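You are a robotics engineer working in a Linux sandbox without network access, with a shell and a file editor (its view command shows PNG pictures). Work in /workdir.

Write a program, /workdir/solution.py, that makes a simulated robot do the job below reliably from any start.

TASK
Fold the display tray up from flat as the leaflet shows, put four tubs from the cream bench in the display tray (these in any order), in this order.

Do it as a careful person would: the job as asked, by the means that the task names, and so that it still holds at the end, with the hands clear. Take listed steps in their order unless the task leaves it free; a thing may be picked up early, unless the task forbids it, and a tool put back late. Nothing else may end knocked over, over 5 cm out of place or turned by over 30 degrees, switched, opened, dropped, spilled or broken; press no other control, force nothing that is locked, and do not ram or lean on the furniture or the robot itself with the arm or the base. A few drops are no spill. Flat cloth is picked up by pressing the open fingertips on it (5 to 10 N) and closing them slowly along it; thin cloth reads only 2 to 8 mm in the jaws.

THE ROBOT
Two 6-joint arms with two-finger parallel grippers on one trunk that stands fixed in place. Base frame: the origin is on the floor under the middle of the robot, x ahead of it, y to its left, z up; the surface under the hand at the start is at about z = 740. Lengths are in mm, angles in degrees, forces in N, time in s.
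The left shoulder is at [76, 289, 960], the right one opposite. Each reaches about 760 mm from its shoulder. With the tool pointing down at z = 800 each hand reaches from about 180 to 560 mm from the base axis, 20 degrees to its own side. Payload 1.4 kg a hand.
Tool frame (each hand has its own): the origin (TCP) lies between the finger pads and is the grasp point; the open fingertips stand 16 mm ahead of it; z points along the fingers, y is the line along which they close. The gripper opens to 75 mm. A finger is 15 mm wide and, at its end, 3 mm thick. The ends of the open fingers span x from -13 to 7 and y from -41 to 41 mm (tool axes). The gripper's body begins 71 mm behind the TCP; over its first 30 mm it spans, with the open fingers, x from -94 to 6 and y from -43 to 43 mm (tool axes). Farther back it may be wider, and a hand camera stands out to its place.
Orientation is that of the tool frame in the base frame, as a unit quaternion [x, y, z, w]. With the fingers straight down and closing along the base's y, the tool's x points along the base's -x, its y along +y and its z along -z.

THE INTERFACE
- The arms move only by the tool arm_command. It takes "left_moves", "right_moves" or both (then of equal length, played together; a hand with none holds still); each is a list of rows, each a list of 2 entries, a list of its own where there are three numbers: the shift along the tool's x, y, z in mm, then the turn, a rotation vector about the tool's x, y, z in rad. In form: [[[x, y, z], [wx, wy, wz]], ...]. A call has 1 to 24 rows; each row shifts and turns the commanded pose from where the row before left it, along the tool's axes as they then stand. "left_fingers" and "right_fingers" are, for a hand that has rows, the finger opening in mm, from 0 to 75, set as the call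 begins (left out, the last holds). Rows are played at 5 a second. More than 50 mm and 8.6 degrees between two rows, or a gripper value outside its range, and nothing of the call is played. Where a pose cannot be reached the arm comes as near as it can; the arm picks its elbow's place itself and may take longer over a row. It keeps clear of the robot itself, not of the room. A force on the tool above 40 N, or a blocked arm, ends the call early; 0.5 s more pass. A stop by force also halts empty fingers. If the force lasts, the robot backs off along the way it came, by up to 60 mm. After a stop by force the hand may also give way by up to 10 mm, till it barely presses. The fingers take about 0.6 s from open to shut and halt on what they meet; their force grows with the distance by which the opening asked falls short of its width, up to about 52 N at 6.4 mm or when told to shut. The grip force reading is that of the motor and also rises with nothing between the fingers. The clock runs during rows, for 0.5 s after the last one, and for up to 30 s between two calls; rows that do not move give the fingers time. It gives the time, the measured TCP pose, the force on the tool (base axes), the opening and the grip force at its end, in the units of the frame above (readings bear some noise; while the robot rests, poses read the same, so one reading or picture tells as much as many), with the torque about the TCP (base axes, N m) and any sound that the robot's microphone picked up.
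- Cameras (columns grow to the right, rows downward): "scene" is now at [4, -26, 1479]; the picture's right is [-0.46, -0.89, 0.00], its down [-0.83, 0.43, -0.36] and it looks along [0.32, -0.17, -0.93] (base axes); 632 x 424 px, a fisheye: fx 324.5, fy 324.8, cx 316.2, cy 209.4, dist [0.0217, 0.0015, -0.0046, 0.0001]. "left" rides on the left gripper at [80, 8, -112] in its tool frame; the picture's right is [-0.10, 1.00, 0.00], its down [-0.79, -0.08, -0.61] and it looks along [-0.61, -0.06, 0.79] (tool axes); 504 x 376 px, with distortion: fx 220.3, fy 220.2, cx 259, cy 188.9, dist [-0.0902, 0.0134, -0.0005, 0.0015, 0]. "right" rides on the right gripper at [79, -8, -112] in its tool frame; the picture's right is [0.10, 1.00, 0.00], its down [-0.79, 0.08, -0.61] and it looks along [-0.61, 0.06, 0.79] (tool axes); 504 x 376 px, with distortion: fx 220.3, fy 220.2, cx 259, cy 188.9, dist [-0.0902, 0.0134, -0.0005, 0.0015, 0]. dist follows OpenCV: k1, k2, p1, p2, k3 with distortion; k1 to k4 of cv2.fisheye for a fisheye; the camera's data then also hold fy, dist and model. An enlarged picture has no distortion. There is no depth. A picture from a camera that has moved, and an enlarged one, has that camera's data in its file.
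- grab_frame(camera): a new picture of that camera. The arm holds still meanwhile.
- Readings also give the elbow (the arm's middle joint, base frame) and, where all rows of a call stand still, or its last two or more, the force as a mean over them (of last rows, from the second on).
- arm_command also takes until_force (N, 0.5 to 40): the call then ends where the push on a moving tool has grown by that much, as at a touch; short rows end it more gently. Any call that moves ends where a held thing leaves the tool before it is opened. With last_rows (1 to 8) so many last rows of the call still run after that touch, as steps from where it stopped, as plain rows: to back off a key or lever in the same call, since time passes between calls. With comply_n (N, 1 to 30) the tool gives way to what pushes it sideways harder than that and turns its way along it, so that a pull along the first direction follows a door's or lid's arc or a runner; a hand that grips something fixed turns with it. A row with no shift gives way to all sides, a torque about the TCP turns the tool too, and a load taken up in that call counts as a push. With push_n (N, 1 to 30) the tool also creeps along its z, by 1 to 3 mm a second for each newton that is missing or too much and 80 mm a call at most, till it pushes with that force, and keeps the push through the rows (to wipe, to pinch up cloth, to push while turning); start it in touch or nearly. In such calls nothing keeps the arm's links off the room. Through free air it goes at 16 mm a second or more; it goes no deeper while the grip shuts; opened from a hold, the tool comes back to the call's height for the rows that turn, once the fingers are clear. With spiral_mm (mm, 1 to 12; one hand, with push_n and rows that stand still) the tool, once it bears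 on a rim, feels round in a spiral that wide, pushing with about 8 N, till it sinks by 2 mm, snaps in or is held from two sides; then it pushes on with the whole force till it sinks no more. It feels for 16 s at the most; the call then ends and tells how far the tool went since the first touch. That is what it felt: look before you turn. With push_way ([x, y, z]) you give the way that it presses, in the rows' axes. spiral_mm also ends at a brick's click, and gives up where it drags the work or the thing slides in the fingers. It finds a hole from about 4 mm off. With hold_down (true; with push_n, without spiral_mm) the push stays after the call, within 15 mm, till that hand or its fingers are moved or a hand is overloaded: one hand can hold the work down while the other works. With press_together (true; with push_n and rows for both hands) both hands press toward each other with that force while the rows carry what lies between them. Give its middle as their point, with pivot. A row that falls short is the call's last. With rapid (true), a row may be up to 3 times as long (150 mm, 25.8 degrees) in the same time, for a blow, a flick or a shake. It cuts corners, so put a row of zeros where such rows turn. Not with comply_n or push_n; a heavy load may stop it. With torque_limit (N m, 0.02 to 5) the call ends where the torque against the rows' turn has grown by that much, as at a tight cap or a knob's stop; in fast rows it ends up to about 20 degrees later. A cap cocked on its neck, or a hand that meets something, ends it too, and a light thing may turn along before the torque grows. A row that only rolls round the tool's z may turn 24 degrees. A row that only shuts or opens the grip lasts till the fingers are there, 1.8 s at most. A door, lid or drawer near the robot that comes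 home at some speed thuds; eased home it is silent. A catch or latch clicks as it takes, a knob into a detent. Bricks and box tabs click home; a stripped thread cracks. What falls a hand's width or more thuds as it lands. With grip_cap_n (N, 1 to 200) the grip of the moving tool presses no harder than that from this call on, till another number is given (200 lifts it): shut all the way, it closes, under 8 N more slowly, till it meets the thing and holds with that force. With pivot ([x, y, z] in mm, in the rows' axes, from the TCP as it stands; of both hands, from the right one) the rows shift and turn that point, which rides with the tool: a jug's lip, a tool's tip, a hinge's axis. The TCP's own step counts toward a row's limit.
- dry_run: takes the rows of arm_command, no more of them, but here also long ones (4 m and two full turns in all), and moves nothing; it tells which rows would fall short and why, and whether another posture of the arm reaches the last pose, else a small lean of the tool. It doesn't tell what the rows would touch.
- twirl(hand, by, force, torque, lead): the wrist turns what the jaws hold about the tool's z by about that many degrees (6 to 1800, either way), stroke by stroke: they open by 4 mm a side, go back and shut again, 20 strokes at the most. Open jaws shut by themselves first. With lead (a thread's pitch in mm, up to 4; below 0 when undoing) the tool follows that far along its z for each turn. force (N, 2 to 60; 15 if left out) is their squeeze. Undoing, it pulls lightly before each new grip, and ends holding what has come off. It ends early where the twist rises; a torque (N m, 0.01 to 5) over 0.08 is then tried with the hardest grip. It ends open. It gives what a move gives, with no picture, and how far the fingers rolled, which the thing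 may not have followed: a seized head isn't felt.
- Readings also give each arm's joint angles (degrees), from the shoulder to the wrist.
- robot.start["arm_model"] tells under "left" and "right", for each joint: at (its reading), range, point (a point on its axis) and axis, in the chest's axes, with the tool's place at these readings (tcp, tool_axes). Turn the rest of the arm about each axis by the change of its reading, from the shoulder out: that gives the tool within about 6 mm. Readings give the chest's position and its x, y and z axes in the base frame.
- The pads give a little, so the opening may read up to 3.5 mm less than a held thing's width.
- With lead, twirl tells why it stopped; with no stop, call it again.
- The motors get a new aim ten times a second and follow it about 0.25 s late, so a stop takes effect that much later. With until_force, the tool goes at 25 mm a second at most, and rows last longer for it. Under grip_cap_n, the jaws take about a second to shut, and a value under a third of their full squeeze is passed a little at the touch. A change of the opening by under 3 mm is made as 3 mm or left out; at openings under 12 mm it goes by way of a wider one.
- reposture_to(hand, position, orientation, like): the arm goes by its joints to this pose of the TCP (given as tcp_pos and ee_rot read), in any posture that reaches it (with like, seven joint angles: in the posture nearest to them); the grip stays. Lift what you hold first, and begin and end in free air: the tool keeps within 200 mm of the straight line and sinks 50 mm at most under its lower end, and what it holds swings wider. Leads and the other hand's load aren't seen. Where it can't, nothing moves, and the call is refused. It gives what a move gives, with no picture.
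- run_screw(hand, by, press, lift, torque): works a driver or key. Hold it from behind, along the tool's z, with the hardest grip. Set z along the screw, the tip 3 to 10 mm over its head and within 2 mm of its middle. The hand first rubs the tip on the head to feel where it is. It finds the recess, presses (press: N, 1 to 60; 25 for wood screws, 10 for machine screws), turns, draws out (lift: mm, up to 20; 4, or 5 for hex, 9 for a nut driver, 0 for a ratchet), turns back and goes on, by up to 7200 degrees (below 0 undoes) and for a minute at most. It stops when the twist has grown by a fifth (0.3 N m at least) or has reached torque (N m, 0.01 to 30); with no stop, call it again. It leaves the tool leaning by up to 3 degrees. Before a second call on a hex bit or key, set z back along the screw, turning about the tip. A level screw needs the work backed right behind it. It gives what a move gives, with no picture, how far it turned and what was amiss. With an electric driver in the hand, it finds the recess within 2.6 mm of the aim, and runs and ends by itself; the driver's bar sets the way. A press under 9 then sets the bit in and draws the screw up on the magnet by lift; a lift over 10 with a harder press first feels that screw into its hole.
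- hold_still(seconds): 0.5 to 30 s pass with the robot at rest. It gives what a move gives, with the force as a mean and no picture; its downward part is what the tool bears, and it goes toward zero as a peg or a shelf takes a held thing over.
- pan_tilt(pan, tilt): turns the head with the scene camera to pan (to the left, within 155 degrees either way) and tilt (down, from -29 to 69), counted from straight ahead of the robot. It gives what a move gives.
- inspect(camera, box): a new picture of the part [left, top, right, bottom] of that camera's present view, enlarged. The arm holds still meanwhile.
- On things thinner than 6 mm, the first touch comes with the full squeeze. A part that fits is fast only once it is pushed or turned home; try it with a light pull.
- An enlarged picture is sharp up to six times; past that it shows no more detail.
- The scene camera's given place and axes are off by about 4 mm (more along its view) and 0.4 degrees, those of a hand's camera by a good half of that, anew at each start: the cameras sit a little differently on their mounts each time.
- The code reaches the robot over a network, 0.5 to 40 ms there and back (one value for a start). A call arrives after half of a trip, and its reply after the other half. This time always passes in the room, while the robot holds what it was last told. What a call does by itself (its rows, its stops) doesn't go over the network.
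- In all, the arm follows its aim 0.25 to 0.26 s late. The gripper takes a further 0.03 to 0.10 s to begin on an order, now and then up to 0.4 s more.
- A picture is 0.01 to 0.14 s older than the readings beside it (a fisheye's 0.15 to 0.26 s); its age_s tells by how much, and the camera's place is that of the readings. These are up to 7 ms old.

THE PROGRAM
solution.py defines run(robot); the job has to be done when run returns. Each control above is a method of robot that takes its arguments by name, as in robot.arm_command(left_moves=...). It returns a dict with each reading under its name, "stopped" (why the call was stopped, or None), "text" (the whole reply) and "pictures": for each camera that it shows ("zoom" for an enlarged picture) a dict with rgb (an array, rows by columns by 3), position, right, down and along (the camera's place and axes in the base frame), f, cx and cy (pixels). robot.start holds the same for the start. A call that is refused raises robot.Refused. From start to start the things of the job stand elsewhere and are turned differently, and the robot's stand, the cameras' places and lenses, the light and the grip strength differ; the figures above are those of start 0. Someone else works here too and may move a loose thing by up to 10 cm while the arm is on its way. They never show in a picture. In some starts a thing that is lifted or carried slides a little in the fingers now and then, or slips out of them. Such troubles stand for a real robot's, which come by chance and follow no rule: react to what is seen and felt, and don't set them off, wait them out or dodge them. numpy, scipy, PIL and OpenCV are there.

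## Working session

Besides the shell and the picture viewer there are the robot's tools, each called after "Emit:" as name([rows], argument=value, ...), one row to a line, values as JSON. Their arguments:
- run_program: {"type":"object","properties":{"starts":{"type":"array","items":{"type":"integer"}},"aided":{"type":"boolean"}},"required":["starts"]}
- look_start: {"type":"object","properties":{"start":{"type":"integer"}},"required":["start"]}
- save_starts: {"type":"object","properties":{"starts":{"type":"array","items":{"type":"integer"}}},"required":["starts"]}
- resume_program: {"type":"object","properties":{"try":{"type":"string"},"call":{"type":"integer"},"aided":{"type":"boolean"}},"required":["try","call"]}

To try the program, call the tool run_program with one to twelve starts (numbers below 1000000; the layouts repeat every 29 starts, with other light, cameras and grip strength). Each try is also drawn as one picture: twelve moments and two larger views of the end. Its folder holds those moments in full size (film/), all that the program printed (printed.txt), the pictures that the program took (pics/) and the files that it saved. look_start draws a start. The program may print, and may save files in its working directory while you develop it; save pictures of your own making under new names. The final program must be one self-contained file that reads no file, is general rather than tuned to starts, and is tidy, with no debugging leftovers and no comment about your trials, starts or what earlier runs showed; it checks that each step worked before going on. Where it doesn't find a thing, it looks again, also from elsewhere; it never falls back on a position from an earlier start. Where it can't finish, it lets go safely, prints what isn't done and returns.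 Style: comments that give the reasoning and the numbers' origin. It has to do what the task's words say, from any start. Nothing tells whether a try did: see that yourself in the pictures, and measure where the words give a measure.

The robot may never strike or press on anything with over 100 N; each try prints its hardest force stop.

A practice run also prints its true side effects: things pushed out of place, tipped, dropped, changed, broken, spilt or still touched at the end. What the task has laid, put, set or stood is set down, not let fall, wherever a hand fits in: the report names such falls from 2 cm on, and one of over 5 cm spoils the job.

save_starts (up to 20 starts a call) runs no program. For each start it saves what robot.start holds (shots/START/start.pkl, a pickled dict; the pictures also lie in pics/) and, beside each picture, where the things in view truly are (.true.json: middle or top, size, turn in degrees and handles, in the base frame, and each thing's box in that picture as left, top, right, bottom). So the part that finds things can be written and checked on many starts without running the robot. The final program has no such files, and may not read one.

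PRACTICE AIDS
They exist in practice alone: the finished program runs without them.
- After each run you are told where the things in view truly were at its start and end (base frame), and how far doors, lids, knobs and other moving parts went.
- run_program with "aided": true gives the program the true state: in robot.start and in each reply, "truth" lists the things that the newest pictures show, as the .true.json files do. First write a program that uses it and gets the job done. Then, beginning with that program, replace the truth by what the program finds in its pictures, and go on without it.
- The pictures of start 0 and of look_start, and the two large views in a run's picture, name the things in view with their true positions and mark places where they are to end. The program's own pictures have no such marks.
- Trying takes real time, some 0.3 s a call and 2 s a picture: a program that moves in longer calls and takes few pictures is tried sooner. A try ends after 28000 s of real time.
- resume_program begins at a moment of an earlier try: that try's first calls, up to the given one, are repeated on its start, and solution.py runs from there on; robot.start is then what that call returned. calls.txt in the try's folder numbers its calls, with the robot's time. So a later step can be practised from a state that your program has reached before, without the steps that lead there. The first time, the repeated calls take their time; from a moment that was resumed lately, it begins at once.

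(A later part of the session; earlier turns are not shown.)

```bash
cd /workdir; for r in $(grep -l "drag stopped" runs/0[6-9]*/log.txt); do echo $r; grep -B14 -m1 "drag stopped" $r | cut -c1-140 | grep -v found | tail -12; done | head -80; grep -c "^STEP.* drag" runs/08[258]*/log.txt | awk -F: '{s+=$2} END{print s}'
```

```text
runs/062_start13/log.txt
  59    77 put_down    r [406.4  37.6  49.4] L [0 0] e [ 2.  -1.3  4.4] F [ 0  5 12] w 45.3 15.9
  60    78 put_down    r [407.   39.2  44.1] L [-1  0] e [ 2.5  0.2 -0.9] F [-1 -3  2] w 60.3 0.0
  61    79 put_down    r [406.6  40.2 118.5] L [0 0] e [ 2.5  0.8 -0.5] F [ 0  0 -3] w 60.3 0.1
   see scene True q 1.00 m 0 [446.8  45.2] 87.7  | T (453,43,741|87) 
STEP 64 t 82 real 156 drag [430.   0.] -87.66467695519356 site [430.   0.]
  65    85 drag        r [165.1  59.3  90.1] L [ 6 10] e [-0.7 -0.6  0.2] F [ 2 -6 -1] w 0.0 45.9
  65    85 drag        l [164.6 -60.2  89.3] L [ 5 15] e [-1.2 -0.2 -0.7] F [ 0 -1  1] w 0.0 45.0
  66    86 drag        r [165.8  57.2  10.7] L [ 6 10] e [-0.1 -2.7 -1.2] F [ 0 -2  2] w 0.0 45.9
  66    86 drag        l [165.  -61.7  11.2] L [ 4 14] e [-0.9 -1.6 -0.9] F [-1  0  2] w 0.0 45.4
  67    88 drag        r [166.1  57.6   3. ] L [ 5 10] e [-7.3  6.8 11. ] F [-1  1 22] w 0.0 45.4
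  67    88 drag        l [167.3 -67.9   1.4] L [ 4 14] e [-3.7  5.7  4.9] F [ 1 -1 22] w 0.0 45.0
!! drag stopped in row 8 (left hand): the force on the tool passed its limit at 40 N (the readings are from after the stop); the commanded p
runs/062_start21/log.txt
  72    91 put_down    l [418.4  17.6  46.6] L [-1  0] e [ 0.9 -0.6  2.8] F [ 1  5 12] w 46.1 16.1
  73    92 put_down    l [418.7  18.1  42.1] L [-1  0] e [ 1.1 -0.1 -1.6] F [ 0 -4  1] w 60.2 0.1
  74    93 put_down    l [419.3  21.3 118.2] L [-1  0] e [ 1.7  2.3 -0.7] F [ 0  1 -2] w 60.2 0.2
   see scene True q 1.00 m 0 [501.7 -56.5] -83.2  | T (504,-61,741|-83) 
STEP 77 t 95 real 200 drag [440.   0.] 83.22195506651366 site [440.   0.]
  78   100 drag        r [ 137.4 -102.1   89.6] L [ 4 10] e [-2.6 -0.1 -0.4] F [ 0 -4  0] w 0.0 40.3
  78   100 drag        l [140.   98.8  92.8] L [ 8 28] e [ 0.1 -3.1  2.8] F [ 3 -7  0] w 0.0 45.6
  79   101 drag        r [ 140.4 -106.    11.9] L [4 9] e [ 0.4 -3.8 -0.1] F [0 1 1] w 0.0 40.1
  79   101 drag        l [140.8  99.7  11.8] L [ 7 27] e [ 0.7 -2.1 -0.3] F [0 0 2] w 0.0 46.2
  80   102 drag        r [ 140.6 -105.8    2.3] L [3 9] e [-2.3  3.9  5.3] F [ 1  1 19] w 0.0 40.6
  80   102 drag        l [139.9  98.    2.2] L [ 7 28] e [-11.8  16.8  20.3] F [ 2 -5 23] w 0.0 46.3
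!! drag stopped in row 9 (left hand): the force on the tool passed its limit at 40 N (the readings are from after the stop); the commanded p
runs/069_start1016/log.txt
  83   108 put_down    l [ 368.5 -231.2   49.2] L [-1 -1] e [ 2.2 -2.3  1.9] F [ 0  1 10] w 45.9 16.0
  84   110 put_down    l [ 368.6 -231.3   50.2] L [-1 -1] e [ 2.3 -2.4  2.9] F [-1 -1  0] w 59.9 0.1
  85   112 put_down    l [ 368.8 -228.3  119.7] L [-1  0] e [3.  0.7 0.6] F [-1 -1 -2] w 59.9 0.0
   see scene True q 1.00 m 0 [504.5 -47. ] 77.2  | T (510,-41,741|78) 
STEP 88 t 113 real 176 drag [440.   0.] -77.22480499384775 site [440.   0.]
  89   117 drag        r [137.7 103.1  90.2] L [ 9 19] e [-2.2  1.   0.2] F [ 3 -6  0] w 0.0 38.4
  89   117 drag        l [140.5 -99.8  91.3] L [ 2 14] e [0.5 2.1 1.2] F [ 1 -2  1] w 0.0 39.5
  90   118 drag        r [140.4  99.5  12.4] L [ 9 18] e [ 0.5 -2.3  0.3] F [1 0 2] w 0.0 38.7
  90   118 drag        l [ 141.9 -106.    11.6] L [ 1 13] e [ 1.7 -3.8 -0.3] F [0 0 1] w 0.0 39.1
  91   120 drag        r [140.6  98.8   2.7] L [ 9 18] e [-7.  10.3 12.8] F [-1  1 18] w 0.0 38.3
  91   120 drag        l [ 142.4 -106.9    3.2] L [ 1 13] e [-2.1  3.5  7.1] F [ 0 -2 18] w 0.0 39.5
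!! drag stopped in row 9 (right hand): the force on the tool passed its limit at 40 N (the readings are from after the stop); the commanded 
runs/069_start11018/log.txt
  85   106 put_down    l [ 279.6 -221.2   47.6] L [ 0 -1] e [ 1.  -2.2  1.9] F [-1 -1 12] w 46.8 16.1
  86   107 put_down    l [ 280.9 -220.1   43.8] L [-1  0] e [ 2.2 -1.2 -1.9] F [1 0 2] w 59.7 0.2
  87   108 put_down    l [ 282.  -218.2  118. ] L [-1  0] e [ 3.8  1.  -1.1] F [ 0  0 -1] w 59.7 0.0
   see scene True q 1.00 m 0 [418.8  14.9] 64.6  | T (419,18,741|65) 
STEP 90 t 110 real 166 drag [430.   0.] -64.64816246880766 site [430.   0.]
  91   114 drag        r [109.7 105.6  89.9] L [7 2] e [-0.3 -0.4 -0.1] F [ 4 -4 -1] w 0.0 43.0
  91   114 drag        l [ 110.1 -106.6   88.4] L [-1 14] e [ 0.1 -0.6 -1.6] F [ 0 -1  2] w 0.0 39.5
  92   115 drag        r [110.9 102.9  12.9] L [6 1] e [ 0.8 -3.   0.9] F [0 0 1] w 0.0 43.1
  92   115 drag        l [ 109.8 -111.9   10.2] L [-1 13] e [-0.3 -5.7 -1.7] F [0 1 1] w 0.0 39.3
  93   116 drag        r [110.8 104.1   5.1] L [6 1] e [-4.8 -0.4  9.5] F [-1  3 21] w 0.0 42.9
  93   116 drag        l [ 111.  -110.7    3.7] L [-1 13] e [-0.6  3.7  4.9] F [ 0 -1 26] w 0.0 39.2
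!! drag stopped in row 11 (left hand): the force on the tool passed its limit at 40 N (the readings are from after the stop); the commanded 
runs/069_start8027/log.txt
  85   110 put_down    l [347.9 222.7  46.9] L [ 6 18] e [2.4 0.4 1.2] F [ 1 -1 10] w 46.6 16.2
  86   112 put_down    l [348.3 222.6  44. ] L [ 6 18] e [ 2.8  0.4 -1.7] F [ 1 -2  2] w 59.5 0.1
  87   113 put_down    l [345.3 229.6 119.7] L [ 6 20] e [ 1.2  3.5 -0.4] F [ 0  0 -2] w 59.5 0.1
   see scene True q 1.00 m 0 [447.3 -47.8] -63.5  | T (445,-43,741|-63) 
STEP 90 t 115 real 173 drag [440.   0.] 63.49634838421892 site [440.   0.]
  91   119 drag        r [ 107.5 -107.3   87.7] L [-2 17] e [-2.4 -1.3 -2.2] F [0 0 2] w 0.0 40.7
  91   119 drag        l [108.3 102.8  89.8] L [10  8] e [-1.8 -3.1 -0.1] F [ 6 -4  0] w 0.0 38.6
  92   120 drag        r [ 107.5 -109.8   10.1] L [-2 16] e [-2.4 -3.8 -1.8] F [-1 -1  2] w 0.0 40.6
  92   120 drag        l [111.2 102.1  11.7] L [9 8] e [ 1.1 -3.7 -0.1] F [ 2 -3  2] w 0.0 38.8
  93   122 drag        r [ 108.2 -111.8    2.9] L [-3 16] e [-2.1  4.9  5.2] F [-1 -2 23] w 0.0 41.2
  93   122 drag        l [112.5 103.2   4.5] L [9 8] e [-4.3  0.5  9.8] F [ 4 -4 20] w 0.0 38.6
!! drag stopped in row 12 (right hand): the force on the tool passed its limit at 40 N (the readings are from after the stop); the commanded
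runs/082_start30014/log.txt
reposture left [ 0.2  0.2 -0.2] None
   see scene True q 1.00 m 0 [493.5 -75.2] 84.5  | T 
STEP 80 t 105 real 161 drag [440.   0.] -84.50075122846711 site [440.   0.]
  81   108 drag        r [137.6 102.3  90.6] L [ 7 20] e [-2.3  0.3  0.6] F [ 2 -8 -1] w 0.0 42.1
  81   108 drag        l [ 139.3 -105.3   88.7] L [4 9] e [-0.7 -3.1 -1.1] F [ 3 -3  0] w 0.0 42.0
  82   109 drag        r [139.3  96.5   9.3] L [ 7 20] e [-0.5 -5.3 -2.7] F [ 1 -5  1] w 0.0 42.9
  82   109 drag        l [ 141.9 -110.9   13.8] L [4 8] e [ 1.6 -8.5  2.4] F [0 0 2] w 0.0 41.8
  83   111 drag        r [140.2  97.    3.4] L [ 7 20] e [-4.8  9.3 13. ] F [ 0 -1 21] w 0.0 42.5
  83   111 drag        l [ 144.5 -107.4    2.6] L [3 9] e [-0.6 -2.2  5.8] F [ 0  1 15] w 0.0 41.7
  84   112 drag        r [134.7  67.8   3.7] L [ 8 23] e [-10.   42.2  18. ] F [ 1  6 12] w 0.0 42.3
  84   112 drag        l [176.5 -82.9   3.4] L [4 9] e [-16.2  -6.2   8. ] F [-3 -5 11] w 0.0 41.7
!! drag stopped in row 3 (right hand): the force on the tool passed its limit at 40 N (the readings are from after the stop); the commanded 
runs/085_start30029/log.txt
STEP 86 t 118 real 154 drag [440.   0.] 85.71345665672226 site [440.   0.]
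83
```

```bash
cd /workdir; for r in runs/085_start30029 runs/088_start30036; do grep -B10 -A8 -m1 "drag stopped" $r/log.txt | cut -c1-140 | grep -v found; echo; done; grep -h "drag stopped" runs/08*/log.txt | wc -l
```

```text
  87   121 drag        r [ 135.4 -101.3   89.8] L [5 8] e [-4.5  0.7 -0.2] F [0 0 2] w 0.0 43.7
  87   121 drag        l [139.5 100.8  89.6] L [ 6 14] e [-0.5 -1.2 -0.4] F [ 2 -7  0] w 0.0 45.9
  88   122 drag        r [ 140.3 -108.1   11.6] L [4 7] e [ 0.3 -5.7 -0.3] F [-1  0  1] w 0.0 42.7
  88   122 drag        l [139.5  98.9  11.9] L [ 6 14] e [-0.5 -2.9  0.1] F [1 1 2] w 0.0 45.9
  89   124 drag        r [ 142.8 -107.1    2.2] L [4 8] e [-2.4 -0.1  3.6] F [ 0  1 15] w 0.0 43.5
  89   124 drag        l [141.2  99.8   4.3] L [ 6 14] e [-4.6  6.6 10.9] F [-1  0 21] w 0.0 46.1
  90   125 drag        r [164.6 -80.4   2.9] L [5 6] e [-12.1 -20.2   4.6] F [-3 -7 14] w 0.0 44.3
  90   125 drag        l [146.   81.    3.8] L [ 7 17] e [-14.1  37.8  12.9] F [-1  6 11] w 0.0 45.3
  91   126 drag        r [183.1 -52.    3.1] L [5 5] e [ -9.4 -28.3   4.8] F [-2 -9 16] w 0.0 43.7
  91   126 drag        l [150.4  47.2   3.5] L [ 7 18] e [-10.6  38.4  10.7] F [ 1  7 12] w 0.0 45.6
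!! drag stopped in row 3 (left hand): the force on the tool passed its limit at 40 N (the readings are from after the stop); the commanded p
  92   128 drag        r [191.8 -22.8   5.4] L [5 4] e [0. 0. 0.] F [1 5 5] w 0.0 43.6
  92   128 drag        l [148.7  16.4   4.9] L [ 7 17] e [0. 0. 0.] F [ 1 -5  3] w 0.0 0.0
   SNAP 0 !!drag 
PRINT drag was interrupted: stopped in row 3 (left hand): the force on the tool passed its limit at 40 N (the readings are from after the st
  94   130 back_off    r [193.3 -26.3 116.6] L [5 4] e [-0.4 -1.9 -2.5] F [-1  0 -2] w 0.0 43.6
  95   132 back_off    l [150.9  11.5 116.9] L [ 7 17] e [-0.3  1.  -2.9] F [ 0  1 -3] w 0.0 0.0
reposture right [ 0.   0.1 -0.4] None
reposture left [-0.1 -0.2 -0.3] None

STEP 77 t 103 real 240 drag [440.   0.] 82.84455024460061 site [440.   0.]
  78   107 drag        r [ 139.9 -100.5   88.3] L [ 4 11] e [ 0.1  1.5 -1.8] F [ 1 -4  0] w 0.0 45.8
  78   107 drag        l [138.3 100.6  89.1] L [ 8 28] e [-1.8 -1.4 -0.9] F [-1 -1  1] w 0.0 45.5
  79   108 drag        r [ 140.7 -107.5   12.8] L [ 4 10] e [ 0.7 -5.5  0.8] F [-1  1  2] w 0.0 46.6
  79   108 drag        l [140.3  99.8  12.5] L [ 7 28] e [ 0.2 -2.1  0.5] F [ 3 -3  2] w 0.0 46.1
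  80   110 drag        r [ 140.1 -109.4    2.5] L [4 9] e [-2.2 -0.7  4.4] F [ 0 -4 15] w 0.0 46.0
  80   110 drag        l [141.3  97.    2.4] L [ 7 27] e [-8.5 12.3 16.7] F [ 4 -7 23] w 0.0 46.0
  81   112 drag        r [142.8 -94.8   3.1] L [4 7] e [ -2.6 -27.1   2.8] F [ 0 -9 13] w 0.0 46.6
  81   112 drag        l [166.7  70.2   3.2] L [ 9 30] e [-25.9  41.9  25.2] F [-4  5 11] w 0.0 46.5
!! drag stopped in row 3 (left hand): the force on the tool passed its limit at 40 N (the readings are from after the stop); the commanded p
  82   113 drag        r [139.1 -77.5   4.7] L [4 8] e [0. 0. 0.] F [-1  3  4] w 0.0 45.6
  82   113 drag        l [187.6  35.    4.5] L [ 9 29] e [0. 0. 0.] F [ 3 -4  4] w 0.0 0.1
   SNAP 1 !!drag 
PRINT drag was interrupted: stopped in row 3 (left hand): the force on the tool passed its limit at 40 N (the readings are from after the st
  84   115 back_off    r [136.6 -80.5 116.9] L [4 7] e [-4.  -0.3 -2.3] F [ 0  1 -1] w 0.0 45.9
  85   118 back_off    l [191.5  24.3 117.7] L [ 9 29] e [ 0.8 -1.2 -3.6] F [-1  0 -3] w 0.0 0.0
reposture right [-1.1 -0.3 -0.7] None
reposture left [-0.3 -0.2 -0.6] None

3
```

```bash
cd /workdir; python3 mk.py final; wc solution.py; awk 'length>110{print FILENAME": "FNR": "length}' solution.py; sed -n '1,/^class Arm/p' fin/a_base.py; sed -n '/^def project/,/^def find_tubs/p' fin/a_base.py | sed -n '14,$p'
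```

```text
 1977 12477 97934 solution.py
solution.py: 795: 111
solution.py: 1663: 113
solution.py: 1667: 113
solution.py: 1817: 113
"""Fold the display tray up from its flat blank, then stand the four tubs in it.

A crease in this card springs back by 70 degrees or so, so every panel that has to stay up
on its own is first folded far past upright. One hand always pins the base while the other
folds, and both work best on the sides of the tray that face left and right. Hence the plan:

  1. find the blank, and calibrate the arms and cameras against its outline;
  2. stand the tubs aside, out of the way of the blank and the hands;
  3. slide the blank round until its long walls face left and right;
  4. fold up each long wall and fold in its two ears;
  5. swivel the tray by a quarter turn;
  6. raise each end wall, roll it over the ears and press its tabs into their slots;
  7. stand the tubs in the tray, two by two.

After every step the robot looks at the bench and picks the next step from what it sees, so a
step that missed, or a thing that was moved, is simply dealt with again.
Lengths are in mm, forces in N, and angles in degrees unless they are joint or hinge states.
"""
from collections import Counter, namedtuple
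from contextlib import suppress

import cv2
import numpy as np
from scipy.ndimage import map_coordinates, maximum_filter1d
from scipy.spatial.transform import Rotation

BENCH = 740.0
HANDS = ("right", "left")
SIDE = {"left": 1, "right": -1}
OTHER = {"left": "right", "right": "left"}
UP = np.array([0.0, 0.0, 1.0])
DOWN = np.diag([-1.0, 1.0, -1.0])  # fingers down, closing along y, camera toward the robot
TIP = 16.0                         # the fingertips stand this far ahead of the TCP


class Interrupted(Exception):
    """A step cannot go on as planned; the robot backs off and looks again."""


class Slipped(Interrupted):
    """What was between the fingers has left them."""


class Touched(Interrupted):
    """The force on a hand has ended its move."""


class Unfinished(Exception):
    """The job cannot be finished."""


# ---------------------------------------------------------------- geometry

def rot(vector):
    return cv2.Rodrigues(np.array(vector, float))[0]


def rotvec(R):
    return Rotation.from_matrix(R).as_rotvec()


def rot_x(degrees):
    return rot([np.radians(degrees), 0, 0])


def rot_y(degrees):
    return rot([0, np.radians(degrees), 0])


def rot_z(degrees):
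    return rot([0, 0, np.radians(degrees)])


def norm(v):
    return np.linalg.norm(v, axis=-1)


def unit(v):
    return np.asarray(v, float) / max(norm(v), 1e-9)


def toward(degrees):
    """Unit vector in the plane of x and z, turned up from x."""
    return np.array([np.cos(np.radians(degrees)), 0, np.sin(np.radians(degrees))])


def heading(v):
    return np.degrees(np.arctan2(v[1], v[0]))


def wrap(angle, period):
    return (angle + period / 2) % period - period / 2


def degrees_between(A, B):
    return np.degrees(norm(rotvec(A.T @ B)))


def on_bench(xy, height=0.0):
    """The point or points at this height over the bench."""
    xy = np.asarray(xy, float)
    return np.concatenate([xy, np.full(xy.shape[:-1] + (1,), BENCH + height)], -1)


def grid(centre, half, step):
    a = np.arange(-half, half + 1e-6, step)
    return np.stack(np.meshgrid(a, a), -1).reshape(-1, 2) + centre


def distance_to_segment(points, a, b):
    share = np.clip((points - a) @ (b - a) / max(norm(b - a) ** 2, 1e-9), 0, 1)
    return norm(points - a - np.multiply.outer(share, b - a))


def carried_to(offset):
    """Maps a small motion (shift, turn) of one point of a body to that of a point nearby."""
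    T = np.eye(6)
    T[:3, 3:] = -np.cross(offset, np.eye(3)).T
    return T


class Arm:
        scale = 1 + r2 * (k1 + r2 * (k2 + r2 * k3))
        x, y = (x * scale + 2 * p1 * x * y + p2 * (r2 + 2 * x * x),
                y * scale + p1 * (r2 + 2 * y * y) + 2 * p2 * x * y)
    return np.stack([x * pic["f"] + pic["cx"], y * pic.get("fy", pic["f"]) + pic["cy"]], -1)


def in_view(pic, points):
    """Within 60 degrees of the camera's axis, where its lens model holds."""
    d = points - pic["position"]
    return d @ pic["along"] > 0.5 * norm(d)


def sample(image, pixels, outside=0.0, order=1):
    return map_coordinates(image, [pixels[..., 1], pixels[..., 0]], order=order, cval=outside)


def displaced(pic, error):
    """The picture with its camera shifted and turned by this error."""
    R = rot(error[3:])
    return {**pic, "position": pic["position"] + error[:3],
            **{axis: R @ pic[axis] for axis in ("right", "down", "along")}}


def tealness(rgb):
    """Above 0.1 on the card's faces; near or below 0 on its cut edges, the bench and the arms."""
    f = cv2.GaussianBlur(rgb.astype("f4"), (0, 0), 0.7)
    return ((f[..., 1] + f[..., 2]) / 2 - f[..., 0]) / (f.sum(-1) + 30)


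def redness(rgb):
    """0.2 on a tub's orange and 0.15 in its glare; 0 on the cream bench and below that on teal."""
    r, g, b = cv2.split(cv2.GaussianBlur(rgb.astype("f4"), (0, 0), 0.6))
    # A bright picture clips the red. In this orange it stands 1.8 times as far over the green
    # as the green over the blue; a bench that is bright enough to clip has 185 or more in blue.
    r = r + (r > 245) * np.clip((185 - b) / 50, 0, 1) * np.maximum(g + 1.8 * (g - b) - r, 0)
    return (r - g) / (r + g + b + 30)


def orangeness(rgb):
    """1 on a tub's orange, 0 on the bench, the brown floor and the tan edges of the card."""
    return np.clip((redness(rgb) - 0.09) / 0.08, 0, 1)


class TopView:
    """The scene picture laid on the bench's plane, x down the rows and y along them."""

    CELL = 4.0
    CORNER = np.array([40.0, -640.0])
    SHAPE = (225, 320)  # 900 by 1280 mm: all that the hands can reach

    def __init__(self, pic):
        self.eye = pic["position"]
        self.places = np.moveaxis(np.indices(self.SHAPE), 0, -1) * self.CELL + self.CORNER
        pixels = project(pic, on_bench(self.places)).astype("f4")
        self.rgb = cv2.remap(pic["rgb"], pixels[..., 0], pixels[..., 1], cv2.INTER_LINEAR)
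        # Closing the gaps of up to 24 mm takes in cut edges, slots and deep shade.
        teal = (tealness(self.rgb) > 0.09).astype("u1")
        self.teal = cv2.morphologyEx(teal, cv2.MORPH_CLOSE, disc(3)) > 0

    def cells(self, xy):
        return (np.asarray(xy) - self.CORNER)[..., ::-1] / self.CELL

    def cover(self, bodies):
        """The cells that these convex bodies hide from the camera."""
        mask = np.zeros(self.SHAPE, "u1")
        for points in bodies:
            d = points - self.eye
            shadow = self.eye[:2] + d[:, :2] * (BENCH - self.eye[2]) / d[:, 2:]
            fill_hull(mask, self.cells(shadow))
        return mask


def fill_hull(mask, pixels):
    cv2.fillConvexPoly(mask, cv2.convexHull(np.round(pixels * 8).astype("i4")), 1, shift=3)


def disc(radius):
    return cv2.getStructuringElement(cv2.MORPH_ELLIPSE, (2 * radius + 1,) * 2)


class BenchMap:
    """How far each place is from the bench's edge, and from the leaflet that stands on it."""

    def __init__(self, view, blank):
        self.view = view
        rgb = cv2.GaussianBlur(view.rgb.astype("f4"), (0, 0), 1)
        things = cv2.dilate(blank | (orangeness(view.rgb) > 0.3), disc(4)) > 0
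        # Most of a ring round the blank is bench. Shade and the lens darken it by up to a
        # quarter but keep its hue; the floor is darker still and the walls differ in hue.
        ring = (cv2.dilate(blank, disc(20)) > 0) & ~things
        ratio = rgb / np.median(rgb[ring], axis=0)
        level = ratio.mean(-1)
        alike = (level > 0.74) & (np.ptp(ratio, axis=-1) < 0.13 * level)
        alike = cv2.morphologyEx(alike.astype("u1"), cv2.MORPH_OPEN, disc(3))
        labels = cv2.connectedComponents(alike | things)[1]
        own = labels == np.bincount(labels[blank > 0]).argmax()
        # The bench is convex, which cuts off a part of the blank that overhangs its edge.
        hull = np.zeros_like(alike)
        fill_hull(hull, np.argwhere(own & (alike > 0))[:, ::-1])
        bench = hull & cv2.morphologyEx(own.astype("u1"), cv2.MORPH_CLOSE, disc(6))
        # The leaflet stands beyond the blank. It shows by its teal drawings, some of them pale,
        # which lie within 60 mm of each other and have a margin of 30 mm round them.
        drawings = (tealness(view.rgb) > 0.03) & (cv2.dilate(blank, disc(6)) == 0)
        drawings &= view.places[..., 0] > view.places[blank > 0, 0].mean()
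        drawings = cv2.morphologyEx(drawings.astype("u1"), cv2.MORPH_OPEN, disc(2))
        groups = cv2.connectedComponents(cv2.dilate(drawings, disc(8)))[1] * drawings
        leaflet = np.zeros_like(alike)
        if groups[view.teal].any():
            boldest = 1 + np.bincount(groups[view.teal])[1:].argmax()
            fill_hull(leaflet, np.argwhere(groups == boldest)[:, ::-1])
        self.leaflet = np.minimum(self.depth(1 - leaflet), 1000) - 30
        bench |= hull & (self.leaflet < 30)
        self.edge = self.depth(bench) - self.depth(1 - bench)

    def depth(self, mask):
        return cv2.distanceTransform(mask, cv2.DIST_L2, 5) * self.view.CELL

    def to_edge(self, xy):
        return sample(self.edge, self.view.cells(xy), -100)

    def to_leaflet(self, xy):
        return sample(self.leaflet, self.view.cells(xy), -100)


# ---------------------------------------------------------------- the tubs

TUB_RADIUS, TUB_HEIGHT = 24.5, 80.0


def tub_rings(pic, orange, places):
    """A function that gives the orange share of a ring round an upright tub at each place.

    The ring's angles count from the tub's far side, as seen from the camera."""
    away = places - pic["position"][:2]
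    azimuth = np.arctan2(away[:, 1], away[:, 0])[:, None]

    def ring(radius, height, angles):
        a = azimuth + np.radians(angles)
        points = on_bench(places[:, None] + radius * np.stack([np.cos(a), np.sin(a)], -1), height)
        # What lies outside the picture speaks neither for nor against a tub.
        return np.where(in_view(pic, points), sample(orange, project(pic, points), 0.3), 0.3).mean(1)

    return ring


def tub_fit(pic, orange, places, margin):
    """Near 1 where orange ends at the lid's far rim and at the near side of the foot."""
    ring = tub_rings(pic, orange, places)
    far, near = np.arange(-90, 91, 15), np.arange(120, 241, 15)
    lid = ring(TUB_RADIUS - margin, TUB_HEIGHT, far) - ring(TUB_RADIUS + margin, TUB_HEIGHT, far)
    foot = ring(TUB_RADIUS - margin, 14, near) - ring(TUB_RADIUS + margin, 0, near)
    inside = np.minimum(ring(TUB_RADIUS / 2, TUB_HEIGHT, np.arange(0, 360, 45)),
                        ring(TUB_RADIUS - margin, TUB_HEIGHT, near))
    return 0.55 * lid + 0.25 * foot + 0.2 * inside


def find_tubs(pic, centre, half):
```

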